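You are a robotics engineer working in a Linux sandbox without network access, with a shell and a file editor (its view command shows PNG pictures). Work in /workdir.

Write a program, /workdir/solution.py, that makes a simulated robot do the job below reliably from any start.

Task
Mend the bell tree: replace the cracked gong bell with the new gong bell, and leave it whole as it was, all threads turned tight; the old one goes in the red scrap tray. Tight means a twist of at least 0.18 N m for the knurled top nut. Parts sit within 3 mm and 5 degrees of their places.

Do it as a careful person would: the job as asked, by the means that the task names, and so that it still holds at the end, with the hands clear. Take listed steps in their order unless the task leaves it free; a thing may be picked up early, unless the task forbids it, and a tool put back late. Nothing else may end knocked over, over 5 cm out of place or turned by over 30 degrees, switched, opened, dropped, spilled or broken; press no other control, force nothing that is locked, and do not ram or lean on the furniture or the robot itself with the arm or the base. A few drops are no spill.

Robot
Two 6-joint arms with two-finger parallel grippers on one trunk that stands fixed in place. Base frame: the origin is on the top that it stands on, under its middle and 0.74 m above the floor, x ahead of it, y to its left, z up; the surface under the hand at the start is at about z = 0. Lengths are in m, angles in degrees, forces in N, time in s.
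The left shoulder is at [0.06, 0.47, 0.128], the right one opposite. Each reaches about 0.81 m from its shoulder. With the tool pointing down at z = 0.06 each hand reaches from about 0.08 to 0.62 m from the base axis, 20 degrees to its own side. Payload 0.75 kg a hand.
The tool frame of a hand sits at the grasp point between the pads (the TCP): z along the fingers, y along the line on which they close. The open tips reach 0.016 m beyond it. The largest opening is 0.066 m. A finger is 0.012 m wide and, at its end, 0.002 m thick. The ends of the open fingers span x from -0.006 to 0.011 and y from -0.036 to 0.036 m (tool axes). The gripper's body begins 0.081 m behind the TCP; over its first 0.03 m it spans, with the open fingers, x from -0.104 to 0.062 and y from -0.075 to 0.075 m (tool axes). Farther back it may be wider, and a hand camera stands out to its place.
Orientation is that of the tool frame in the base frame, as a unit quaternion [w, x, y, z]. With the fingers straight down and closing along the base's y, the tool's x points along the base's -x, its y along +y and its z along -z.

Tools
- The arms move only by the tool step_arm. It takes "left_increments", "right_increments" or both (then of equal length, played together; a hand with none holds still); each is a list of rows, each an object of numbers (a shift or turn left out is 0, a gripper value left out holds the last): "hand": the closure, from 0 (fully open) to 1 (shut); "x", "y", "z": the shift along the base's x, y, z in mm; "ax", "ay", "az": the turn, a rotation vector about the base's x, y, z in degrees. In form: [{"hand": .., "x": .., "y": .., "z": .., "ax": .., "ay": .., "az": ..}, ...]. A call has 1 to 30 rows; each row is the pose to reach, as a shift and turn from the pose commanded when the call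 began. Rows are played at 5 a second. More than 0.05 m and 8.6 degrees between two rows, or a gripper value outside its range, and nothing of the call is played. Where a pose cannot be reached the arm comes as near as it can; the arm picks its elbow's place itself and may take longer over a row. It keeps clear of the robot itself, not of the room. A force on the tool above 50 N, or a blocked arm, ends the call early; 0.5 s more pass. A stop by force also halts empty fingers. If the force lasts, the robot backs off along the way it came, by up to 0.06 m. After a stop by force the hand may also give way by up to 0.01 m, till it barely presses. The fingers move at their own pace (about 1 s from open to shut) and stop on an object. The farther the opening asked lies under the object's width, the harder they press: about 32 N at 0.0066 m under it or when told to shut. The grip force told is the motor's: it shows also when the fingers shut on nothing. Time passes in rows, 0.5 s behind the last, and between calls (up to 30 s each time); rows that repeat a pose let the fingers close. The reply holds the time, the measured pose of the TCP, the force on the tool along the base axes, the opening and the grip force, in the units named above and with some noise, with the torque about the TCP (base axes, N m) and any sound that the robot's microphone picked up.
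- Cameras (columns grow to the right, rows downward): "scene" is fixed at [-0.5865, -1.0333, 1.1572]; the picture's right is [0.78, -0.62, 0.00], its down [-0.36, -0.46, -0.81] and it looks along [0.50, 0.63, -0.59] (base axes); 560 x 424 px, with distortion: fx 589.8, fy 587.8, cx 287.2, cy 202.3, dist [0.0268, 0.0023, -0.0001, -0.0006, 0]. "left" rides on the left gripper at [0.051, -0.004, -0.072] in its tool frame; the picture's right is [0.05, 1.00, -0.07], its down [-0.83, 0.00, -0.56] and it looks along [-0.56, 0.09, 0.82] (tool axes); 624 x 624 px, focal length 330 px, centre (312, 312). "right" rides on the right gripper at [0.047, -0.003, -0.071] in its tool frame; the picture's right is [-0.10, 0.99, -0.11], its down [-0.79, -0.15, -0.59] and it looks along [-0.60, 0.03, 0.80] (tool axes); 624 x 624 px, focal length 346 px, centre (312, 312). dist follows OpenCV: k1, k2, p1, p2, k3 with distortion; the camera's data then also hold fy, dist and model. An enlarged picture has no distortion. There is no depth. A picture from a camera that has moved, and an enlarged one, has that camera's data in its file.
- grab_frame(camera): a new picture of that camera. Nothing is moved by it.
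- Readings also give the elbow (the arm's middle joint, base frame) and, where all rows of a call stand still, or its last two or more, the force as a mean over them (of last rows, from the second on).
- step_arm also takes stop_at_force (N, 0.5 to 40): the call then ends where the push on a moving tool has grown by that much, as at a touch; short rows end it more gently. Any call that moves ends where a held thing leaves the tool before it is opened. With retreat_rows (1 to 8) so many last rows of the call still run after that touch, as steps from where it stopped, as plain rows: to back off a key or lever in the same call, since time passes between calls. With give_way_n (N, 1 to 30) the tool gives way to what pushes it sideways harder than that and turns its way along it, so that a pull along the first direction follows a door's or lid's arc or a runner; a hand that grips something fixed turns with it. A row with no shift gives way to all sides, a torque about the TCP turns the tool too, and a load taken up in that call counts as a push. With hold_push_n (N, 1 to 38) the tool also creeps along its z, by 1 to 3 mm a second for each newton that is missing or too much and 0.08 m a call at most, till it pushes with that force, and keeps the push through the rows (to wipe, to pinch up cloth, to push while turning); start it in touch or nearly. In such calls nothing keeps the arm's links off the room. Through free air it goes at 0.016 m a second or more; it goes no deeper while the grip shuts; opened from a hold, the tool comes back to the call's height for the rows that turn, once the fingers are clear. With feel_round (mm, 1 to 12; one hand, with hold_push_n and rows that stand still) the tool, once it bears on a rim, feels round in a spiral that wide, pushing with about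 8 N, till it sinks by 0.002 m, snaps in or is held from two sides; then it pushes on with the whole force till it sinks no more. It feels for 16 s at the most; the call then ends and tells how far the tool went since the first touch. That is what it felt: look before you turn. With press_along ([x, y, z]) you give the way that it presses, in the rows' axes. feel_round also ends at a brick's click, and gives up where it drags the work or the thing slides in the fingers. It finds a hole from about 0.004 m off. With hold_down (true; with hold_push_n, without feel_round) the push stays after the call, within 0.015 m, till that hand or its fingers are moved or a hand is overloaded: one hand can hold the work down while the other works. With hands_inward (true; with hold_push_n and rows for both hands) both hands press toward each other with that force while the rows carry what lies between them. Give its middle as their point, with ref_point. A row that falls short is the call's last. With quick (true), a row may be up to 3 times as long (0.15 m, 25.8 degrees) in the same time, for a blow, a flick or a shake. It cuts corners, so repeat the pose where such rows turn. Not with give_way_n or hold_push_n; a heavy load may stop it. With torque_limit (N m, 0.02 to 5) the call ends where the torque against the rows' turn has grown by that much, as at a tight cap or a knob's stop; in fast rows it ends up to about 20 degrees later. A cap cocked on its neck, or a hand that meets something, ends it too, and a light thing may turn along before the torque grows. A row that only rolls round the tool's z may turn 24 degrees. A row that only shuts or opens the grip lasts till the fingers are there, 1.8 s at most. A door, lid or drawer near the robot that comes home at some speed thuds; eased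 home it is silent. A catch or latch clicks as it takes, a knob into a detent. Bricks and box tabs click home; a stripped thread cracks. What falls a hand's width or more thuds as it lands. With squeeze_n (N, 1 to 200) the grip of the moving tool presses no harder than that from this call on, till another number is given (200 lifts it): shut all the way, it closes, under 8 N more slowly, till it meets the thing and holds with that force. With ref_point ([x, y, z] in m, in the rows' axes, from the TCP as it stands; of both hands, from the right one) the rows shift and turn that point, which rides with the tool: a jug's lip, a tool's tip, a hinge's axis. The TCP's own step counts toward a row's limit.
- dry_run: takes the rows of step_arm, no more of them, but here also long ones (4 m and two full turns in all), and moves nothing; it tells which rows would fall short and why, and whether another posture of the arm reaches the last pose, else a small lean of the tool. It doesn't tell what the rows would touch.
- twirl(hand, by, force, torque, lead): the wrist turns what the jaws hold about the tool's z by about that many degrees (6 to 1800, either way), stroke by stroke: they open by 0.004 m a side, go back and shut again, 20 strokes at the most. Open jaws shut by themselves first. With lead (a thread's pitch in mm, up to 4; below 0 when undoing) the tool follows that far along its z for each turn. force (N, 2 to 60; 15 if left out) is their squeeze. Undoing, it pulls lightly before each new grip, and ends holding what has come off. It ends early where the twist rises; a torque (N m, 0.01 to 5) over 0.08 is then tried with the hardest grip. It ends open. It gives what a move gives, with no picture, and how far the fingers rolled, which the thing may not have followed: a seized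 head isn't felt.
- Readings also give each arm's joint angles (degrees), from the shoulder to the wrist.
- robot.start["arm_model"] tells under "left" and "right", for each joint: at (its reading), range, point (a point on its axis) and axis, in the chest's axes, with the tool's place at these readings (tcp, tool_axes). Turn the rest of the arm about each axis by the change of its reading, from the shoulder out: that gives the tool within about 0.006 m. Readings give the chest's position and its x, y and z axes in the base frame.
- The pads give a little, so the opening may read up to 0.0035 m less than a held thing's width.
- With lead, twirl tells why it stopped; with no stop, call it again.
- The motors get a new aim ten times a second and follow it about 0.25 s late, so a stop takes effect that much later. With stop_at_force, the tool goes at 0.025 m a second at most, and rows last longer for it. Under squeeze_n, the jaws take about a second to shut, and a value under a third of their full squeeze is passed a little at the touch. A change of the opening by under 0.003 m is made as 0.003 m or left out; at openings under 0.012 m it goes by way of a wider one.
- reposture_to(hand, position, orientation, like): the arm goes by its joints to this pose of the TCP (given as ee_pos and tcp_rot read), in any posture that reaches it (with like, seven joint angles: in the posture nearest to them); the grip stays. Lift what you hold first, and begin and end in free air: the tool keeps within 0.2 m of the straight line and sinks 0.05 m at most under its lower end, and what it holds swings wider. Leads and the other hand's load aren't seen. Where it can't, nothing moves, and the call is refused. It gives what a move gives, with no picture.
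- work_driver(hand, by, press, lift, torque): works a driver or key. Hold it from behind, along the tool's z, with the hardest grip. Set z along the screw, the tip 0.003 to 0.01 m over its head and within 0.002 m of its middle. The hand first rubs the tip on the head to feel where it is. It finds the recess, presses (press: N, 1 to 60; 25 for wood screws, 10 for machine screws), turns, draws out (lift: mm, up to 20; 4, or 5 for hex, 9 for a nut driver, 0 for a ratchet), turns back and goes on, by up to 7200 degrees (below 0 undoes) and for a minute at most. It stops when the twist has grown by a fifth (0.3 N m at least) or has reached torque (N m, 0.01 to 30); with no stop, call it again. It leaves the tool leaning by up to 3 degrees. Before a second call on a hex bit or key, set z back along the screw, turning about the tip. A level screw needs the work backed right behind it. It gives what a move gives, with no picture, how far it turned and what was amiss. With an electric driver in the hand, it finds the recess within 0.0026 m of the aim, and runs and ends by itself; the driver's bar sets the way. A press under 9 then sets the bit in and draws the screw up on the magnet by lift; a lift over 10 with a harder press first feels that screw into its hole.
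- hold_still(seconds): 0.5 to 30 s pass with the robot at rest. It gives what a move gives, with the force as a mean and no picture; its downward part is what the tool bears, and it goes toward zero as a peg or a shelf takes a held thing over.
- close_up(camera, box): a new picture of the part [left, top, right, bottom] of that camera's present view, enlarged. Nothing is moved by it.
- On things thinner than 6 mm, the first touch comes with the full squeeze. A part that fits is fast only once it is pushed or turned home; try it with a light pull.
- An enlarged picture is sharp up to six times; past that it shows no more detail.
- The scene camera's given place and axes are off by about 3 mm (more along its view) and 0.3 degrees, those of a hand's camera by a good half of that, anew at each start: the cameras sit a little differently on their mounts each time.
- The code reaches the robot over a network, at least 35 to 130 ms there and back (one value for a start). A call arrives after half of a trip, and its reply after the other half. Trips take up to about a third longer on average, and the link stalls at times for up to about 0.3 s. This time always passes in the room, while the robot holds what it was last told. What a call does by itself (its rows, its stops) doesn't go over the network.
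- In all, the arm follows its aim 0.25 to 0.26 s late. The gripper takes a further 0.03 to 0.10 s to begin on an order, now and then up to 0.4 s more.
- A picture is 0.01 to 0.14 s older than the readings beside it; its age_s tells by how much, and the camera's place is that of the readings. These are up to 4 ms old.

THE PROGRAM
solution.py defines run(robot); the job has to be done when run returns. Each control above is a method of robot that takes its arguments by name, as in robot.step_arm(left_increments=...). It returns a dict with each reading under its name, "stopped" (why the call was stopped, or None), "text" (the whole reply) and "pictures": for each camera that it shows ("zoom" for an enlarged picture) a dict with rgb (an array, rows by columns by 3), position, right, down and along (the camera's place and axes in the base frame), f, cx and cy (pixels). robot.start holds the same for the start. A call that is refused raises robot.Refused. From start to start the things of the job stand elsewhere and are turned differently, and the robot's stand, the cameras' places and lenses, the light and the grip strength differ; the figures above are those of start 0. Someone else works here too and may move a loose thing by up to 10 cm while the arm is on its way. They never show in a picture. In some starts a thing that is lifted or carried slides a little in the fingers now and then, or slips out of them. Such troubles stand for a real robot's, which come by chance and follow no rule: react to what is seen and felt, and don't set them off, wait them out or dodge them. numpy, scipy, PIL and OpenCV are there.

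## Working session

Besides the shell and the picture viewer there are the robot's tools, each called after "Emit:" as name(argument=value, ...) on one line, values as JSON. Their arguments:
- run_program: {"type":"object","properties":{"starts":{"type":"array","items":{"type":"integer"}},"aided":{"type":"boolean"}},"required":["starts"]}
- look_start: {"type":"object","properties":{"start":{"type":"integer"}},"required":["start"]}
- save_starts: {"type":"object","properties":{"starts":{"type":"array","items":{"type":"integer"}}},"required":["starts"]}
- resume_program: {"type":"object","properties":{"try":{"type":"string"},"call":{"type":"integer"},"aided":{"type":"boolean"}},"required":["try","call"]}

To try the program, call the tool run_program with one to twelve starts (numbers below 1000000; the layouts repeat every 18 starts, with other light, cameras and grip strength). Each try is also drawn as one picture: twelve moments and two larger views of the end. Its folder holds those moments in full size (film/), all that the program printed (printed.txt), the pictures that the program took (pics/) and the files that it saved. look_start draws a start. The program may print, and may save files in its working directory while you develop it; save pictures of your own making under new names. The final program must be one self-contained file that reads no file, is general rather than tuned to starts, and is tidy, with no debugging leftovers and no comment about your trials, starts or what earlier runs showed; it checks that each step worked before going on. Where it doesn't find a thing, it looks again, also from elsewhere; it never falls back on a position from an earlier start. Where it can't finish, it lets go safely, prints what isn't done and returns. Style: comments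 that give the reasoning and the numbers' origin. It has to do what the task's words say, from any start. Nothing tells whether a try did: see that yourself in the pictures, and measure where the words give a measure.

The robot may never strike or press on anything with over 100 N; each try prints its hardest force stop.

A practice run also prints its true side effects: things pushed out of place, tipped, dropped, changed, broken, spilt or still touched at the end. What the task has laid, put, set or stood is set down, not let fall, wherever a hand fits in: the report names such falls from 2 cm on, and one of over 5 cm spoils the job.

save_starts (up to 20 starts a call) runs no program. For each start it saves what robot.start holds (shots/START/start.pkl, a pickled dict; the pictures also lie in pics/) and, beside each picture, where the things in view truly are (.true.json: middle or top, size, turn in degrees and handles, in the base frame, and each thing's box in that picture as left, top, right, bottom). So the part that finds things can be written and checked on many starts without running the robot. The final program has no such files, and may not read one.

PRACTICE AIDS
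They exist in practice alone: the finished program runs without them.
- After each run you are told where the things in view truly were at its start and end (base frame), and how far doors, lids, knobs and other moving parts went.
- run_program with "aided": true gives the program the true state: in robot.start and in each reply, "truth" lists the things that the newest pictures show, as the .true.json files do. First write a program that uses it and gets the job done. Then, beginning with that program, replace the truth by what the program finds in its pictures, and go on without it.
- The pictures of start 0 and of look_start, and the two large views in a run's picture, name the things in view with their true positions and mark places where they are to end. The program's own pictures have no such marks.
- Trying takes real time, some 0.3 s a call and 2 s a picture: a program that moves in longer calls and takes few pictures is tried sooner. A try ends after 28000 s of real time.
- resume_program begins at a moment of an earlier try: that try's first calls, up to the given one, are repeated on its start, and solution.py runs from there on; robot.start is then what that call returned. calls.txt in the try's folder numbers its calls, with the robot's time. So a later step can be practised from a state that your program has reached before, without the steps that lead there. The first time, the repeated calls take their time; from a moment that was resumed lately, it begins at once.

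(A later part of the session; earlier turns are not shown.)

```bash
cd /workdir && cat dev/job.py
```

```text
from core import *  # DEV
LOG, SHOW = print, lambda *a: None  # DEV


# --------------------------------------------------------------------------------------------------------- The job

# Where the hand takes its calibration pictures, as seen from its shoulder: short of the tree, to its left, height,
# tilt, roll. Each joint gets a spread of angles, and the fingertips stay 2 cm over the tree.
SURVEY = [(0.12, 0, 0.29, 5, 0), (0.03, 0.03, 0.28, 0, 50), (0.03, -0.03, 0.28, 0, -50), (0.02, 0, 0.265, 0, 0),
          (0.10, 0.07, 0.25, 15, 0), (0.17, 0, 0.17, 20, 0), (0.16, -0.02, 0.22, 35, 0), (0.08, -0.08, 0.25, 5, 0)]
# Places to look at in a search. A picture covers 0.2 m round each, so together they span what the hands reach.
LOOKOUTS = np.array([(0.28, 0, 0), (0.28, -0.2, 0), (0.28, 0.2, 0), (0.1, -0.18, 0), (0.1, 0.18, 0),
                     (0.4, -0.1, 0), (0.4, 0.1, 0), (0.33, -0.35, 0), (0.33, 0.35, 0)])
# The gripper's body, camera and wrist as a box in the tool frame, and the post at the middle of the robot's stand.
HAND = (-0.104, -0.075, -0.25), (0.075, 0.075, -0.06)
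POST = ring(0.025, np.arange(0, 0.2, 0.02)[:, None], np.arange(12) * np.pi / 6).reshape(-1, 3)
# How far the wrist is behind the grasp point, and its range from the shoulder when the hand is low: nearer, the hand
# meets the arm's base; farther, the elbow is too straight for fine work.
WRIST, WRIST_NEAR, WRIST_FAR = 0.2, 0.18, 0.44
# The height of a tray's floor over the table, and how far a bell's rim is kept from the tray's wall.
TRAY_FLOOR, TRAY_MARGIN = 6 * MM, 15 * MM
# A stroke runs between these angles of the last joint, just short of its limits. It moves the nut by about 1.1 mm.
STROKE = 155
# The nut is held deeper than a hub, where the pads are wider and their middle is nearer the tool's axis.
NUT_PAD = PAD - [MM, 0, 0]
# The tilts at which the gripper's body is still 35 mm, a bell's height, over the table that the fingertips are on.
TILT_IN, TILT_OUT = -36, 40


class Part:
    """A part of the tree.

    `seat` is the height of its underside on the tree. From there, `ledge` is the height that the fingertips have to
    stay above, and `mouth` the height at which its bore begins. `neck` is the opening that a grip on it reads.
    """

    def __init__(self, name, outline, seat, ledge, mouth, neck):
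        self.name, self.outline, self.seat = name, outline, seat
        self.ledge, self.mouth, self.neck = ledge, mouth, neck
        # From above, a bell's grooves are easily taken for its rim, so by itself it is fitted without them.
        self.shape = Shape([((outline[0], [circle for circle in outline[1] if circle[2] == EDGE]), 0)])
        self.radius = self.shape.r.max()
        self.body = None  # where it was last seen while off the tree


def gong(name, size):
    """Each bell stands on the hub of the one below, 27 mm higher, and is held by its own hub."""
    return Part(name, bell(size), (37.5 + 27.03 * size) * MM, ledge=21.1 * MM, mouth=6.7 * MM, neck=19.4 * MM)


class Job:
    def __init__(self, robot):
        self.arms = [Arm(robot, side) for side in ('left', 'right')]
        self.busy = None  # the arm that is over the work; the other one waits at home
        self.views = []
        self.nut = Part('top nut', NUT, NUT_DOWN, ledge=0.0, mouth=0.0, neck=25.3 * MM)
        names = 'largest', 'large', 'middle', 'small', 'smallest'
        self.stack = [gong(f'{name} bell', size) for size, name in enumerate(names)] + [self.nut]
        self.loose = []
        self.tree = Body(self.shape_with(self.stack), np.zeros(3))
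        self.plan = None
        self.steps = None  # what is left to do

    def shape_with(self, parts, rod=True):
        rod = [(ROD, 0)] if rod and self.nut not in parts else []
        return Shape([(FOOT, 0)] + rod + [(part.outline, part.seat) for part in parts])

    def note(self, part, body=None):
        """Keeps book: the part is off the tree, at `body`, or else on top of the tree."""
        (self.stack if part in self.stack else self.loose).remove(part)
        (self.loose if body else self.stack).append(part)
        part.body = body
        self.tree.shape = self.shape_with(self.stack)

    # Getting about

    def clear_height(self, arm):
        """Height of the tool at which the fingertips, or the part in them, pass about 2 cm over the tree."""
        return self.tree.at(self.tree.shape.top)[2] + (0.052 if arm.held else 0.035)

    def travel(self, arm, p, R, **options):
        """Goes to a pose by a way that passes over the tree and over the things on the table."""
        if self.busy not in (None, arm):
            self.go_home(self.busy)
        self.busy = arm
        here, attitude = arm.pose()
        near = flat(np.linspace(here, p, 20) - self.tree.origin).min() < 0.19  # the radii of the hand and the foot
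        level = self.clear_height(arm) if near else self.tree.origin[2] + 0.16
        path = [arm.q]
        for corner, attitude in ((here, attitude), (p, R)):
            if corner[2] < level - 0.01 and flat(p - here) > 0.03:
                corner = np.r_[corner[:2], level]
                if arm.solve(corner, attitude, path[-1])[1] > MM:
                    attitude = arm.facing(corner, arm.tilt_for(corner))
                path += arm.line(corner, attitude, q=path[-1])
        arm.play(path[1:] + arm.line(p, R, q=path[-1]), **options)

    def go_home(self, arm):
        home = arm.shoulder * [1, 0.94, 0] + [0.2, 0, 0.3]
        self.travel(arm, home, arm.facing(home), wait=0)
        self.busy = None

    def draw_back(self, arm):
        """Takes the hand straight up. Fingers that are shut on nothing open only there, so they knock nothing over."""
        if arm.read('gripper_width') > 4 * MM and arm.read('grip_force') > 5:
            arm.let_go()
        p = arm.pose()[0]
        p[2] = max(p[2], self.clear_height(arm))
        arm.move(p, arm.facing(p, arm.tilt_for(p, stretch=0.6), arm.rolled()), step=0.015)
        arm.move(p, arm.facing(p, arm.tilt_for(p)), opening=0.05)

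    def view_from(self, arm, p, tilt=0, roll=0):
        self.travel(arm, p, arm.facing(p, max(tilt, arm.tilt_for(p)), roll))
        self.views.append((arm, arm.look()))
        return self.views[-1][1]

    def view_of(self, arm, place, side):
        """A picture of the table round a place, from a hand that stays 0.18 m or more out from its shoulder."""
        return self.view_from(arm, arm.beside(place, min(0.08, flat(place - arm.shoulder) - 0.18), side, 0.28))

    def view_of_tree(self, arm):
        """A picture from far enough aside to tell heights on the tree."""
        return self.view_from(arm, arm.beside(self.tree.origin, back=0.11, up=0.25), 5)

    def arm_for(self, place):
        """The arm that gets to a place on the table without reaching across the tree."""
        return min(self.arms, key=lambda arm: 2 * flat(place - arm.shoulder) - flat(self.tree.origin - arm.shoulder))

    # Finding the tree

    def spot_tree(self, view):
        """Finds the tree anywhere in a picture, trusting the camera's place only roughly."""
        shape, scale, unshaded = self.tree.shape, self.tree.scale, view.unshaded()
        places = [view.on_level(uv, height) - 0.11 * UP
                  for uv in brass_patches(view, 6)[:3] for height in (0.08, 0.11, 0.14)]
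        guesses = [slide(view, Body(shape, place, UP, scale), 50)
                   for place in places + [self.tree.origin] if flat(place) < 0.7]
        best = None
        for _ in range(4):
            found = [fit(view, fit(unshaded, guess, (12, 8, 5), 0.05, 0.03, WAIST), (4, *FINE), 0.02, 0.1, WAIST)
                     for guess in guesses]
            seen = best_of(body for body in found if body.shown > 0.5 and flat(body.axis) < 0.25)
            if not seen or best and seen.match < best.match + 0.01:
                break
            # A fit that is one bell off looks nearly as good. So try one bell up and down, and nearer and farther
            # along the line of sight to the apex of the cone that the rims lie on.
            best = seen
            apex = best.at(0.285) - view.c
            guesses = [best.moved(k * way) for way in (0.06 * apex, 0.12 * apex, 0.027 * best.axis) for k in (-1, 1)]
        SHOW(view, best, 'spot')
        return best if best and best.match > 0.25 else None

    def find_tree(self, arm):
        for place in LOOKOUTS:
            view = self.view_from(arm, arm.beside(place, min(0.25, flat(place - arm.shoulder) - 0.22), up=0.3), 15)
            seen = self.spot_tree(view)
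            if seen:
                self.tree.origin[:2] = seen.at(WAIST)[:2]
                return view, seen
        raise Trouble('the bell tree is not to be seen')

    def sight_tree(self, arm):
        """Looks at the tree from all the survey's poses. True if six or more of the sightings agree."""
        view, seen = self.find_tree(arm)
        arm.sightings = [(view, seen.seen_from(view.c, view.R.T))]
        matches = [seen.match]
        for back, side, up, tilt, roll in SURVEY:
            view = self.view_from(arm, arm.beside(self.tree.origin * [1, 1, 0], back, side, up), tilt, roll)
            seen = self.spot_tree(view)
            if seen:
                self.tree.origin[:2] = seen.at(WAIST)[:2]
                arm.sightings.append((view, seen.seen_from(view.c, view.R.T)))
                matches.append(seen.match)
        arm.clarity = np.median(matches)
        while len(arm.sightings) >= 6:
            tree, misfits = calibrate([arm], self.tree)
            LOG('cal', arm.side, np.array(matches), misfits, tree.origin / MM, round(tree.scale, 4), np.degrees(arm.offsets))
            if misfits.max() < MISFIT:
                self.tree = tree
                return True
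            del arm.sightings[misfits.argmax()]
        arm.correct(0 * ERRORS)
        return False

    def survey(self):
        """Calibrates both arms on the tree and draws the plan of the table."""
        for arm in self.arms[::-1]:
            self.go_home(arm)
        for _ in range(3):
            self.views = []
            for arm in self.arms:
                if not self.sight_tree(arm):
                    break
                for x, y in ((0.33, 0.3), (0.08, 0.26)):  # the ground on the arm's own side, far and near
                    self.view_from(arm, np.array([x, y * np.sign(arm.shoulder[1]), 0.32]))
            else:
                self.tree, misfits = calibrate(self.arms, self.tree)
                LOG('both', self.tree.origin / MM, round(self.tree.scale, 4), misfits)
                if misfits.max() < 1.5 * MISFIT:
                    self.plan = Plan([arm.place(view) for arm, view in self.views], self.tree)
                    return
        raise Trouble('the pictures of the bell tree do not agree')

    def cracked_bell(self):
        """The size of the cracked bell. It is tarnished, to about 0.6 of the others' brightness."""
        shades = []
        for part in self.stack[:-1]:
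            rim = ring(part.radius, part.seat + 5 * MM, np.arange(60) * np.pi / 30)
            samples = []
            for view, _ in self.arms[0].sightings + self.arms[1].sightings:
                points = rim[~self.tree.shape.hides(rim, (view.c - self.tree.origin) / self.tree.scale)]
                uv = view.px(self.tree.origin + self.tree.scale * points)
                if view.shows(uv).any():
                    samples.append(np.median(view.sample(uv[None, view.shows(uv)])[..., 0]))
            shades.append(np.median(samples))
        LOG('shades', np.array(shades))
        if min(shades) > 0.8 * np.median(shades):
            raise Trouble('no bell on the tree looks cracked')
        return int(np.argmin(shades))

    def see_tree(self, view, shape=None):
        """Measures the tree near its known place. Its height is held until the fit has caught the right bells."""
        tree = Body(shape or self.tree.shape, self.tree.origin, UP, self.tree.scale)
        guesses = [tree, tree.moved((slide(view, tree, 25).at(WAIST) - tree.origin) * [1, 1, 0])]
        guesses = [fit(first, guess, (*COARSE, 3), [5 * MM, 5 * MM, FIXED], FIXED, WAIST)
                   for first in (view, view.unshaded()) for guess in guesses]
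        seen = best_of(fit(view, guess, (2, *FINE[1:]), 5 * MM, 0.002, WAIST) for guess in guesses)
        SHOW(view, seen, 'tree', self.tree)
        LOG('tree', round(seen.match, 2), round(seen.match / view.clarity, 2), round(seen.shown, 2), seen.at(ROD_TIP) / MM, seen.axis[:2] * 57)
        if seen.match < 0.55 * view.clarity:
            raise Missed('the tree does not look as it should')
        self.tree.origin[:2] = seen.at(WAIST)[:2]
        return seen

    def see_top(self, view, part):
        """Checks that the part sits on the rod, on top of all that belongs under it, and measures it there."""
        under = self.shape_with([other for other in self.stack if other is not part], rod=False)
        rest = self.see_tree(view.without(Body(part.shape, self.tree.at(part.seat), UP, self.tree.scale)), under)
        guesses = [Body(part.shape, rest.at(part.seat + rise * MM), rest.axis, rest.scale) for rise in (-2, 0, 2)]
        top = best_of(fit(view, guess, (6, 4, *FINE), [MM, MM, 3 * MM], 0.01, 0) for guess in guesses)
        height = (top.origin - rest.origin) @ rest.axis / rest.scale
        SHOW(view, [rest, top], 'top')
        LOG('top', part.name, round(rest.match, 2), round(top.match, 2), 'height', round(height / MM, 2), round(part.seat / MM, 2), (top.origin - rest.at(height)) / MM, top.axis[:2] * 57)
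        low, high = (NUT_DOWN, NUT_FREE + MM) if part is self.nut else (part.seat, part.seat)
        # An outline matches the bare rod and the bells behind it by 0.2 at most. The task allows 3 mm.
        if top.match < 0.33 or not low - 3 * MM < height < high + 3 * MM:
            raise Missed(f'the {part.name} does not sit on the tree')
        if part is self.nut:
            part.seat = height
        self.note(part)
        return top

    # Finding the other parts

    def spot_part(self, view, part, place):
        """Finds the part on the table or in a tray, within 0.2 m of a place."""
        view = view.without(self.tree)
        level, scale, last = self.tree.origin[2], self.tree.scale, part.body.footing()
        others = [other.body.footing() for other in self.loose if other is not part]
        spots = [view.on_level(uv, level + 0.015) - 0.015 * UP for uv in brass_patches(view, 4)[:6]]
        spots = [spot + TRAY_FLOOR * UP * self.plan.is_tray(spot) for spot in spots]
        # The nut is too small for its outline to tell its distance, so it is kept at the ground's level.
        shift = [0.02, 0.02, FIXED if part is self.nut else 4 * MM]
        found = []
        for spot in [last] + spots:
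            if flat(spot - place) > 0.2:
                continue
            body = Body(part.shape, spot, UP, scale)
            found.append(best_fit(view, (body, slide(view, body, 25)), shift=shift, lean=0.01, pivot=0.015))
< truncated lines 270-451 >
...tilt() < TILT_OUT + 44 else 0
        spot = None
        for attempt in range(4):
            if attempt:
                self.look_over(arm, spot)
            spot = self.spot_on(ground, arm, part, tilt)
            LOG('spot', spot / MM, (self.plan.room_at(ground, spot) - needed) / MM)
            if ground == Plan.RED and self.plan.room_at(ground, spot) < needed:
                raise Missed('the red tray is not where it was')
            R = arm.facing(spot, tilt)
            p = spot - arm.held.moved(0, R).footing()
            self.travel(arm, p + 0.035 * UP, R)
            self.renew_plan(arm, self.see_held(arm)[1], spot, 0.12)
            LOG('room', (self.plan.room_at(ground, spot) - needed) / MM)
            if self.plan.room_at(ground, spot) >= needed:
                break
        p = spot - arm.held.moved(0, R).footing()
        arm.move(p + 8 * MM * UP, R, step=8 * MM, wait=0)
        # The part stands once the hand stays 2.5 mm above its aim, or the force shows a touch.
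        for depth in np.arange(1, 16, 2) * MM:
            arm.move(p - depth * UP, R, step=2 * MM)
            LOG('down', depth / MM, (arm.pose()[0] - p) / MM)
            if arm.pose()[0][2] - p[2] + depth > 2.5 * MM or arm.force()[2] > TOUCH:
                break
        part.body = arm.held.moved(*arm.pose())
        arm.let_go()
        arm.rise_to(p[2] + 0.06)
        seen = self.spot_part(arm.look(), part, spot)
        if not seen or not seen.stands():
            raise Missed(f'the {part.name} does not stand where it was set down')
        part.body = seen

    def thread_on(self, arm, part):
        """Lowers the held part until the rod is in its bore. Gives the tree as it was measured."""
        lean = arm.held_tilt() - self.working_tilt(arm, part)
        if lean < -12 or lean > 10 and part is self.nut:
            raise Missed(f'the {part.name} has to be held straighter')
        # A part that rests on the rod's tip does not sink. The nut meets its thread after little more than 1 mm.
        enough, depth = np.multiply((1, 7) if part is self.nut else (4, 9), MM)
        for side in np.sign(arm.shoulder[1]) * np.array([-0.085, 0.07, -0.1, -0.07, 0.08]):
            # Over the rod the part would hide the tree, so both are measured from beside it.
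            beside = arm.beside(self.tree.at(ROD_TIP), 0.01 + 0.002 * arm.held_tilt(), side, 0.012)
            self.travel(arm, *self.placing_pose(arm, beside))
            view = self.check_held(arm, part)
            seen = self.see_tree(view.without(part.body))
            tip = arm.beside(seen.at(ROD_TIP), back=0.4 * MM)  # the hand swings out that much as it begins to sink
            arm.move(*self.placing_pose(arm, tip + 8 * MM * UP))
            self.check_held(arm, part)
            p, R = self.placing_pose(arm, tip, part.mouth)
            arm.settle(p + 3 * MM * UP, R, arm.held.at(part.mouth), 0.35 * MM)
            arm.move(p - depth * UP, R, step=1.5 * MM, wait=3)
            for feel in (False, True):
                if feel:
                    arm.play([arm.q])
                    arm.rows([{}] * 2, hold_push_n=3, feel_round=3, press_along=[0, 0, -1])
                LOG('sunk', part.name, arm.side, round(arm.held_tilt()), feel, (arm.held.moved(*arm.pose()).at(part.mouth) - tip) / MM)
                sunk = arm.held.moved(*arm.pose()).at(part.mouth)[2] < tip[2] - enough
                if sunk and (part is not self.nut or self.nut_catches(arm)):
                    return seen
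            arm.move(p + 0.015 * UP, R, step=4 * MM)
        raise Missed(f'the {part.name} does not go onto the rod')

    # The nut

    def reach_nut(self, arm):
        """Brings the open fingers to either side of the nut's knob, and measures the nut from there."""
        R = arm.facing(self.tree.origin)
        self.travel(arm, arm.beside(self.tree.at(self.nut.seat), back=0.06, up=0.03), R, opening=0.05)
        arm.move(self.see_top(arm.look(), self.nut).origin + 0.02 * UP, R, step=0.015)
        return self.see_top(arm.look(), self.nut)

    def take_nut(self, arm, nut, roll, depth):
        """Grips the nut with the hand rolled this far and the nut's underside `depth` beyond the grasp point.

        It is taken in the middle of the pads' width, since a twist would roll it out over their edge.
        """
        point = np.r_[NUT_PAD[:2], depth]
        if flat(arm.pose()[0] - nut.origin) > 5 * MM:
            arm.move(nut.origin + depth * UP)
        arm.roll(roll)
        R = arm.pose()[1]
        R = turn(np.cross(R[:, 2], -UP)) @ R
        arm.settle(nut.origin - R @ point, R, point, 0.5 * MM)
        self.shut_on(arm, self.nut, nut)

    def nut_lifts(self, arm, pull=5.5):
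        """Pulls, with about half the tree's weight, for as long as the hand rises. True if the nut comes along."""
        def height():
            return arm.held.moved(*arm.pose()).origin[2]

        first = last = height()
        for _ in range(4):
            arm.roll(push=-pull, wait=4)
            LOG('pull', (height() - first) / MM)
            if height() < last + 2 * MM:
                break
            self.see_held(arm)  # it may be the fingers that slid
            last = height()
            LOG('pulled', (last - first) / MM)
            if last > first + 6 * MM:  # the arm's give and the tree's rocking come to 3 mm
                return True
        arm.roll(push=3)
        return False

    def nut_catches(self, arm):
        """Gives the nut a sixth of a turn under a push. Only if it then holds against a pull is it safe to let go."""
        arm.roll(arm.rolled() + 60, push=5.5)
        return not self.nut_lifts(arm)

    def undo_nut(self, arm):
        """Turns the nut off its thread. Its height after each stroke tells whether it has followed."""
        nut = self.reach_nut(arm)
        for stroke in range(14):
            # Toward the end it is held farther out, so that it stands proud of the fingertips and can be set down.
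            self.take_nut(arm, nut, STROKE, (13 if self.nut.seat < NUT_DOWN + 3 * MM else 18) * MM)
            if self.nut.seat < NUT_DOWN + 0.6 * MM:
                if stroke > 3:
                    break
                # A push keeps the foot from turning on the table while the nut breaks loose.
                arm.roll(STROKE - 40, push=5 + 2 * stroke, wait=0)
            arm.roll(-STROKE, push=2.5)
            # The thread takes seven to nine strokes. After more, it may be the arm's friction that holds the pull.
            if (self.nut.seat > NUT_FREE - 1.8 * MM or stroke > 6) and self.nut_lifts(arm, 5.5 if stroke < 10 else 7.5):
                self.draw_up(arm, self.nut)
                arm.move(arm.beside(arm.pose()[0], back=0.08))
                arm.roll(0)
                return
            arm.let_go()
            nut = self.see_top(arm.look(), self.nut)
        raise Trouble('the top nut does not come off')

    def tighten(self, arm, twists):
        """A stroke in steps, with the twist of each added to `twists`. True as soon as they show the nut tight."""
        width = arm.read('gripper_width')
        # Fingers that close further are slipping off the nut and have to take it anew.
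        while arm.rolled() < STROKE - 15 and arm.read('gripper_width') > width - 1.6 * MM:
            step, push = (30, 4) if max(twists[-2:]) < 0.1 else (10, 6)
            arm.roll(arm.rolled() + step, push, wait=0)
            twists.append(-arm.torques()[5])
            # A reading has 0.02 N m of friction and 0.04 N m of noise in it, so about twice the 0.18 N m asked for
            # leaves no doubt. Where the foot or the pads slip before that, more readings make up for the lesser margin.
            highest = sorted(twists)
            if np.mean(highest[-2:]) > 0.35 or np.mean(highest[-6:]) > 0.29:
                LOG('twists', np.array(twists[6:]))
                return True
        LOG('twists', np.array(twists[6:]))
        return False

    # The steps. Each begins from wherever its part is, so it can be run again after a mishap.

    def take_off(self, part):
        if part in self.loose:
            return
        arm = self.arm_for(self.tree.origin)
        if part is self.nut:
            self.undo_nut(arm)
        else:
            if self.free_room(arm, part).max() < 0.01:
                arm = max(self.arms, key=lambda arm: self.free_room(arm, part).max())
            self.lift_off(arm, part)
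        self.set_down(arm, part, Plan.BARE)

    def find_tray(self, part):
        for place in LOOKOUTS:
            room = self.plan.room(Plan.RED)
            if room.max() >= part.radius + TRAY_MARGIN:
                return self.plan.best(room)
            arm = self.arm_for(place)
            self.renew_plan(arm, self.view_of(arm, place, 0), place, 0.2)
        raise Trouble('the red tray is not to be seen')

    def in_tray(self, part):
        return part in self.loose and self.plan.room_at(Plan.RED, part.body.origin) > 0.8 * part.radius

    def scrap(self, part):
        if self.in_tray(part):
            return
        arm = self.arm_for(self.find_tray(part))
        if part in self.loose:
            self.pick_up(arm, part)
        else:
            self.lift_off(arm, part)
        self.set_down(arm, part, Plan.RED)
        if not self.in_tray(part):
            raise Missed(f'the {part.name} is not in the red tray')

    def put_on(self, part):
        if part in self.stack:
            return
        arm = self.arm_for(part.body.origin)
        self.pick_up(arm, part)
        p, R = self.placing_pose(arm, self.thread_on(arm, part).at(part.seat))
        p[:2] = arm.pose()[0][:2]
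        arm.move(p + 5 * MM * UP, R, step=4 * MM, wait=0)
        for depth in (3, 7, 11):  # the aim goes beyond the seat until the soft joints have brought the bell there
            arm.move(p - depth * MM * UP, R, step=2 * MM)
            LOG('seat', (arm.pose()[0] - p) / MM)
            if arm.pose()[0][2] < p[2] + 1.5 * MM:
                break
        arm.let_go()
        self.note(part)
        arm.rise_to(self.clear_height(arm))
        self.see_top(self.view_of_tree(arm), part)

    def fasten(self, part):
        arm = self.arm_for(self.tree.origin)
        if part in self.loose:
            self.pick_up(arm, part)
            self.thread_on(arm, part)
            arm.let_go()
            part.seat = NUT_FREE
            nut = self.see_top(arm.look(), part)
        else:
            nut = self.reach_nut(arm)
        twists, jams = [0.0] * 6, 0
        for stroke in range(16):
            self.take_nut(arm, nut, -STROKE, 13 * MM)
            tight = False
            if part.seat > NUT_DOWN + 2 * MM:
                # The nut cannot come to its seat in this stroke. At the thread's start it needs a push to catch.
                arm.roll(STROKE, push=min(5 + stroke, 9) if part.seat > NUT_FREE - MM else 3)
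            else:
                tight = self.tighten(arm, twists)
            arm.let_go()
            nut = self.see_top(arm.look(), part)
            if tight:
                if part.seat < NUT_DOWN + 1.5 * MM:
                    self.draw_back(arm)
                    return
                # Tight short of its seat: if that happens again, the nut is cocked and has to come off.
                twists, jams = [0.0] * 6, jams + 1
                if jams == 2:
                    break
        self.draw_back(arm)
        if part.seat < NUT_DOWN + 1.5 * MM:
            raise Trouble(f'the top nut is down, but the fingers slip on it at {max(twists):.2f} N m')
        self.undo_nut(arm)
        raise Missed('the top nut did not run down its thread')

    # The whole

    def empty_hand(self, arm):
        """Parks a part that is off the tree, lets go of one that is on it, and draws back."""
        for part in self.loose:
            if arm.held and arm.held.shape is part.shape:
                self.set_down(arm, part, Plan.BARE)
        self.draw_back(arm)

    def take_stock(self, arm, part):
        """Finds out where the tree and the part are after a mishap, and stands the part up if it has fallen over."""
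        self.empty_hand(arm)
        self.note(part, Body(part.shape, np.r_[arm.pose()[0][:2], self.tree.origin[2]]))  # most likely under the hand
        for search in (False, True):
            if search:
                self.find_tree(arm)
            view = self.view_of_tree(arm)
            seen = self.spot_tree(view)
            if seen:
                self.tree.origin[:2] = seen.at(WAIST)[:2]
                break
        try:
            self.see_top(view, part)
        except Missed:
            part.body = self.find_part(part)
            if not part.body.stands():
                arm = self.arm_for(part.body.footing())
                self.pick_up(arm, part)
                self.set_down(arm, part, Plan.BARE)

    def persist(self, step, part):
        for attempt in range(8):
            try:
                if attempt:
                    self.take_stock(self.busy, part)
                step(part)
                return
            except Missed as miss:
                print(f'Looking again: {miss}.')
                LOG('MISSED', miss)
        raise Trouble(f'the {part.name} could not be brought to its place')

    def prepare(self):
        """Lists the steps, once all that they need has been found, so that the tree is not taken apart in vain."""
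        self.survey()
        size = self.cracked_bell()
        old, new, above = self.stack[size], gong('new bell', size), self.stack[size + 1:-1]
        old.name = 'cracked bell'
        # The search for the new bell begins in the green spares tray or, if none shows, at the tree.
        merit = self.plan.room(Plan.GREEN) - 0.02 * self.plan.distance(self.tree.origin)
        new.body = Body(new.shape, self.plan.best(merit))
        new.body = self.find_part(new)
        self.loose.append(new)
        self.find_tray(old)
        self.steps = ([(self.take_off, part) for part in [self.nut] + above[::-1]] + [(self.scrap, old)]
                      + [(self.put_on, part) for part in [new] + above] + [(self.fasten, self.nut)])

    def mend(self):
        self.prepare()
        while self.steps:
            self.persist(*self.steps[0])
            del self.steps[0]

    def undone(self):
        if self.steps is None:
            return 'all of the job'
        return ', '.join(f'{step.__name__.replace("_", " ")} the {part.name}' for step, part in self.steps)


def run(robot):
    job = Job(robot)
    try:
        job.mend()
        print('The new bell is on the tree, the top nut is tight and the cracked bell lies in the red tray.')
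    except (Trouble, robot.Refused) as trouble:
        print(f'Stopped: {trouble}. Not done: {job.undone()}.')
    try:
        if job.busy:
            job.empty_hand(job.busy)
            job.go_home(job.busy)
    except (Trouble, robot.Refused) as trouble:
        print(f'The hand is not clear of the work: {trouble}.')
```

```bash
cd /workdir && sed -n 250,456p dev/job.py
```

```text
        self.note(part)
        return top

    # Finding the other parts

    def spot_part(self, view, part, place):
        """Finds the part on the table or in a tray, within 0.2 m of a place."""
        view = view.without(self.tree)
        level, scale, last = self.tree.origin[2], self.tree.scale, part.body.footing()
        others = [other.body.footing() for other in self.loose if other is not part]
        spots = [view.on_level(uv, level + 0.015) - 0.015 * UP for uv in brass_patches(view, 4)[:6]]
        spots = [spot + TRAY_FLOOR * UP * self.plan.is_tray(spot) for spot in spots]
        # The nut is too small for its outline to tell its distance, so it is kept at the ground's level.
        shift = [0.02, 0.02, FIXED if part is self.nut else 4 * MM]
        found = []
        for spot in [last] + spots:
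            if flat(spot - place) > 0.2:
                continue
            body = Body(part.shape, spot, UP, scale)
            found.append(best_fit(view, (body, slide(view, body, 25)), shift=shift, lean=0.01, pivot=0.015))
            if part is self.nut and found[-1].match < 0.65:
                # On its side it rests on the knurl, or on the knurl's upper edge and the knob.
                radius, height = NUT[0][1][0] * MM, NUT[0][1][1] * MM
                guesses = [Body(part.shape, spot + scale * (radius * UP - height * axis), axis, scale)
                           for axis in unit(ring(1, -0.15, np.arange(10) * np.pi / 5))]
                found.append(best_fit(view, guesses, shift=shift, lean=0.15, pivot=height))
        LOG('found', [(round(body.match, 2), body.stands()) for body in found])
        found = [body for body in found if body.match > 0.45 and body.shown > 0.6
                 and abs(body.footing()[2] - level) < 0.015
                 and all(flat(body.footing() - other) > 0.025 for other in others)]
        seen = max(found, key=lambda body: body.match - flat(body.footing() - last), default=None)
        SHOW(view, seen, 'part', part.body)
        LOG('part', part.name, seen and (round(seen.match, 2), seen.footing() / MM, seen.axis))
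        return seen

    def find_part(self, part):
        """Searches outward from the part's last place. Two views must agree, which a drawing on the leaflet won't."""
        last = part.body.footing() * [1, 1, 0]
        found = []
        for place in sorted([last, *LOOKOUTS], key=lambda place: flat(place - last)):
            for side in (0.03, -0.03):
                seen = self.spot_part(self.view_of(self.arm_for(place), place, side), part, place)
                if seen:
                    if any(flat(seen.origin - other.origin) < 8 * MM for other in found):
                        return seen
                    found.append(seen)
        raise Trouble(f'the {part.name} is nowhere to be seen')

    def see_held(self, arm):
        """Measures how the part sits in the fingers, where it may have slid or swung. Gives it and the view."""
        view = arm.look()
        p, R = arm.pose(view.q)
        slips = np.array([(0, 0, 0), (0, 4, 0), (3, 2, 0), (-3, 2, 0), (0, 0, 0.12), (0, 0, -0.12)])  # mm, mm, radians
        for spread in (1, 3):
            guesses = [arm.held.moved(-PAD).moved(PAD + [x * MM, 0, z * MM], turn([0, swing, 0])).moved(p, R)
                       for x, z, swing in slips * spread]
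            seen = best_fit(view, guesses, shift=3 * MM, lean=0.1, pivot=0.02)
            SHOW(view, seen, 'held')
            LOG('held', round(seen.match, 2), (seen.seen_from(p, R).origin - arm.held.origin) / MM, (seen.seen_from(p, R).axis - arm.held.axis) * 57, seen.seen_from(p, R).origin / MM)
            if seen.match > 0.42:
                arm.held = seen.seen_from(p, R)
                return seen, view
        return None, view

    def check_held(self, arm, part):
        seen, view = self.see_held(arm)
        if not seen:
            raise Missed(f'the {part.name} does not sit right in the fingers')
        part.body = seen
        return view

    # Taking

    def hover_height(self, part):
        """Height of the tool at which the part, held 16 mm below it, clears the rod by 12 mm."""
        return self.tree.at(ROD_TIP + part.ledge)[2] + 0.028

    def working_tilt(self, arm, part, *points):
        """The tilt to hold a part at, so that it can be taken over the rod. The nut needs the hand upright to turn."""
        top = np.r_[self.tree.origin[:2], self.hover_height(part)]
        return arm.tilt_for(top, *points, stretch=0.6 if part is self.nut else 0.58)

    def shut_on(self, arm, part, body):
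        width = arm.grip(0)
        LOG('width', part.name, width / MM, part.neck * self.tree.scale / MM)
        if abs(width - part.neck * self.tree.scale) > 4 * MM:  # the pads give by up to 3.5 mm
            raise Missed(f'the fingers missed the {part.name}')
        arm.held = body.seen_from(*arm.pose())
        arm.held.origin[1] = 0

    def grasp(self, arm, part, body, R):
        """Lowers the fingers round the part and shuts them.

        Their lowest corner ends just over the ledge of a part that stands. A nut that lies is taken across its knurl.
        """
        pad, gap = (NUT_PAD, 2.5 * MM) if part is self.nut else (PAD, 1.5 * MM)
        if body.stands():
            p = body.at(part.ledge) + (((pad - FINGER) @ R[2]).max() + gap) * UP - R @ pad
        else:
            p = body.at(7 * MM) - R @ pad
        arm.move(p + 0.015 * UP, R, wait=0, opening=0.045)
        arm.move(p, R, step=5 * MM)
        arm.settle(p, R, pad, 0.6 * MM)
        self.shut_on(arm, part, body)

    def draw_up(self, arm, part):
        p, R = arm.pose()
        self.note(part, arm.held.moved(p, R))
        arm.move(np.r_[p[:2], self.hover_height(part)], R, step=5 * MM)
        self.check_held(arm, part)

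    def lift_off(self, arm, part):
        R = arm.facing(self.tree.origin, self.working_tilt(arm, part))
        self.travel(arm, self.tree.at(ROD_TIP) + 0.04 * UP, R, opening=0.05)
        seen = self.see_tree(arm.look())
        self.grasp(arm, part, Body(part.shape, seen.at(part.seat), seen.axis, seen.scale), R)
        self.draw_up(arm, part)

    def approach(self, arm, part):
        """The plainest orientation for picking a part up that keeps the hand off the tree, the post and its arm."""
        place = part.body.footing()
        if part.body.stands():
            least = self.working_tilt(arm, part, place + 0.16 * UP)
            turned = [(least, yaw) for yaw in (45, -45, 90, -90, 135, -135)]
            choices = [(least, 0), (max(least, 30), 0), *turned, (-20, 0)]
        else:
            # The hand leans over toward the nut's tip, so that it can swing through far enough to raise it. Where
            # it cannot, as toward its own shoulder, it first takes the nut from above and lays it out better.
            x, y, _ = part.body.axis @ arm.facing(place)
            yaw = np.degrees(np.arctan2(y, -x))
            choices = [(TILT_IN, yaw)] * int(abs(yaw) < 135) + [(0, np.clip(yaw, -160, 160))]

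        def clearance(R):
            p = place + (part.ledge + 0.018) * UP
            points = (np.r_[self.tree.hull(), POST] - p) @ R
            reached = arm.solve(p, R, arm.q)[1] < MM and flat(p - WRIST * R[:, 2] - arm.shoulder) > WRIST_NEAR - 0.01
            return reached, min(0.01, norm(points - np.clip(points, *HAND), axis=1).min())

        LOG('approach', [(round(tilt), round(yaw), *np.round(clearance(turn(UP * np.radians(yaw)) @ arm.facing(place, tilt)), 3).tolist()) for tilt, yaw in choices[:3]])
        return max((turn(UP * np.radians(yaw)) @ arm.facing(place, tilt) for tilt, yaw in choices), key=clearance)

    def pick_up(self, arm, part):
        """Takes a part from the table. It is looked at twice on the way down, as someone may move it meanwhile."""
        R = self.approach(arm, part)
        for distance in (0.12, 0.06):
            place = part.body.footing()
            self.travel(arm, place + 0.04 * UP - distance * R[:, 2], R, opening=OPENING)
            seen = self.spot_part(arm.look(), part, place)
            if not seen or flat(seen.footing() - place) > 0.02 or seen.axis @ part.body.axis < 0.9:
                raise Missed(f'the {part.name} is not where it was')
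            part.body = seen
        if not part.body.stands():  # the close look has told its direction better
            R = turn(UP * (R[:, 1] @ part.body.axis) / np.cross(part.body.axis, R[:, 1])[2]) @ R
        self.grasp(arm, part, part.body, R)
        arm.move(arm.pose()[0] + 0.04 * UP, R, step=0.01)
        self.check_held(arm, part)

    # Putting

    def placing_pose(self, arm, target, height=0.0):
        """The tool's pose that stands the held part upright, with this height of it at the target."""
        R = arm.facing(target, arm.held_tilt())
        R = turn(np.cross(R @ arm.held.axis, UP)) @ R
        return target - R @ arm.held.at(height), R

    def free_room(self, arm, part, tilt=0.0):
        """For each cell of the plan, the room to spare if this arm parks the part there."""
        plan = self.plan
        limits = [plan.room(Plan.BARE) - part.radius,
                  plan.distance(self.tree.origin) - 0.15, flat(plan.places) - 0.15,  # the hand's body by tree and post
                  plan.places[..., 0] + 0.02, 0.4 - plan.places[..., 0]]  # ahead of the robot, in its cameras' view
        for lean in (tilt, self.working_tilt(arm, part)):  # now, and when the part is taken again
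            reach = plan.distance(arm.shoulder) - WRIST * np.sin(np.radians(lean))
            limits += [reach - WRIST_NEAR, WRIST_FAR - reach]
        # The open fingers stand 0.03 m out from the part's middle.
        limits += [plan.distance(other.body.origin) - other.radius - max(part.radius, 0.03)
                   for other in self.loose if other is not part]
        return np.min(limits, axis=0)

    def spot_on(self, ground, arm, part, tilt):
        """The middle of the red tray's floor, or else the spot of bare table nearest the front with 2 cm to spare."""
        if ground == Plan.RED:
            return np.r_[self.plan.best(self.plan.room(ground))[:2], self.tree.origin[2] + TRAY_FLOOR]
        merit = np.minimum(self.free_room(arm, part, tilt), 0.02) - 0.01 * self.plan.places[..., 0]
        return np.r_[self.plan.best(merit)[:2], self.tree.origin[2]]

    def renew_plan(self, arm, view, place, radius):
        standing = [self.tree] + [part.body for part in self.loose]
        if arm.held:
            standing.append(arm.held.moved(*arm.pose()))
        self.plan.renew(view, standing, place, radius)

    def look_over(self, arm, place):
        """Brings the plan up to date round a place, from both sides, since a held part hides the picture's middle."""
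        for side in (-0.14, 0.14):
            self.renew_plan(arm, self.view_of(arm, place, side), place, 0.2)

    def set_down(self, arm, part, ground):
        """Stands the held part on ground of this kind, after a look that the spot is still good."""
        needed = part.radius + (TRAY_MARGIN if ground == Plan.RED else 0)
        # A nut that was picked up lying can only be brought near upright. From under 44 degrees it drops onto its base.
        tilt = min(arm.held_tilt(), TILT_OUT) if arm.held_tilt() < TILT_OUT + 44 else 0
        spot = None
        for attempt in range(4):
            if attempt:
                self.look_over(arm, spot)
            spot = self.spot_on(ground, arm, part, tilt)
```

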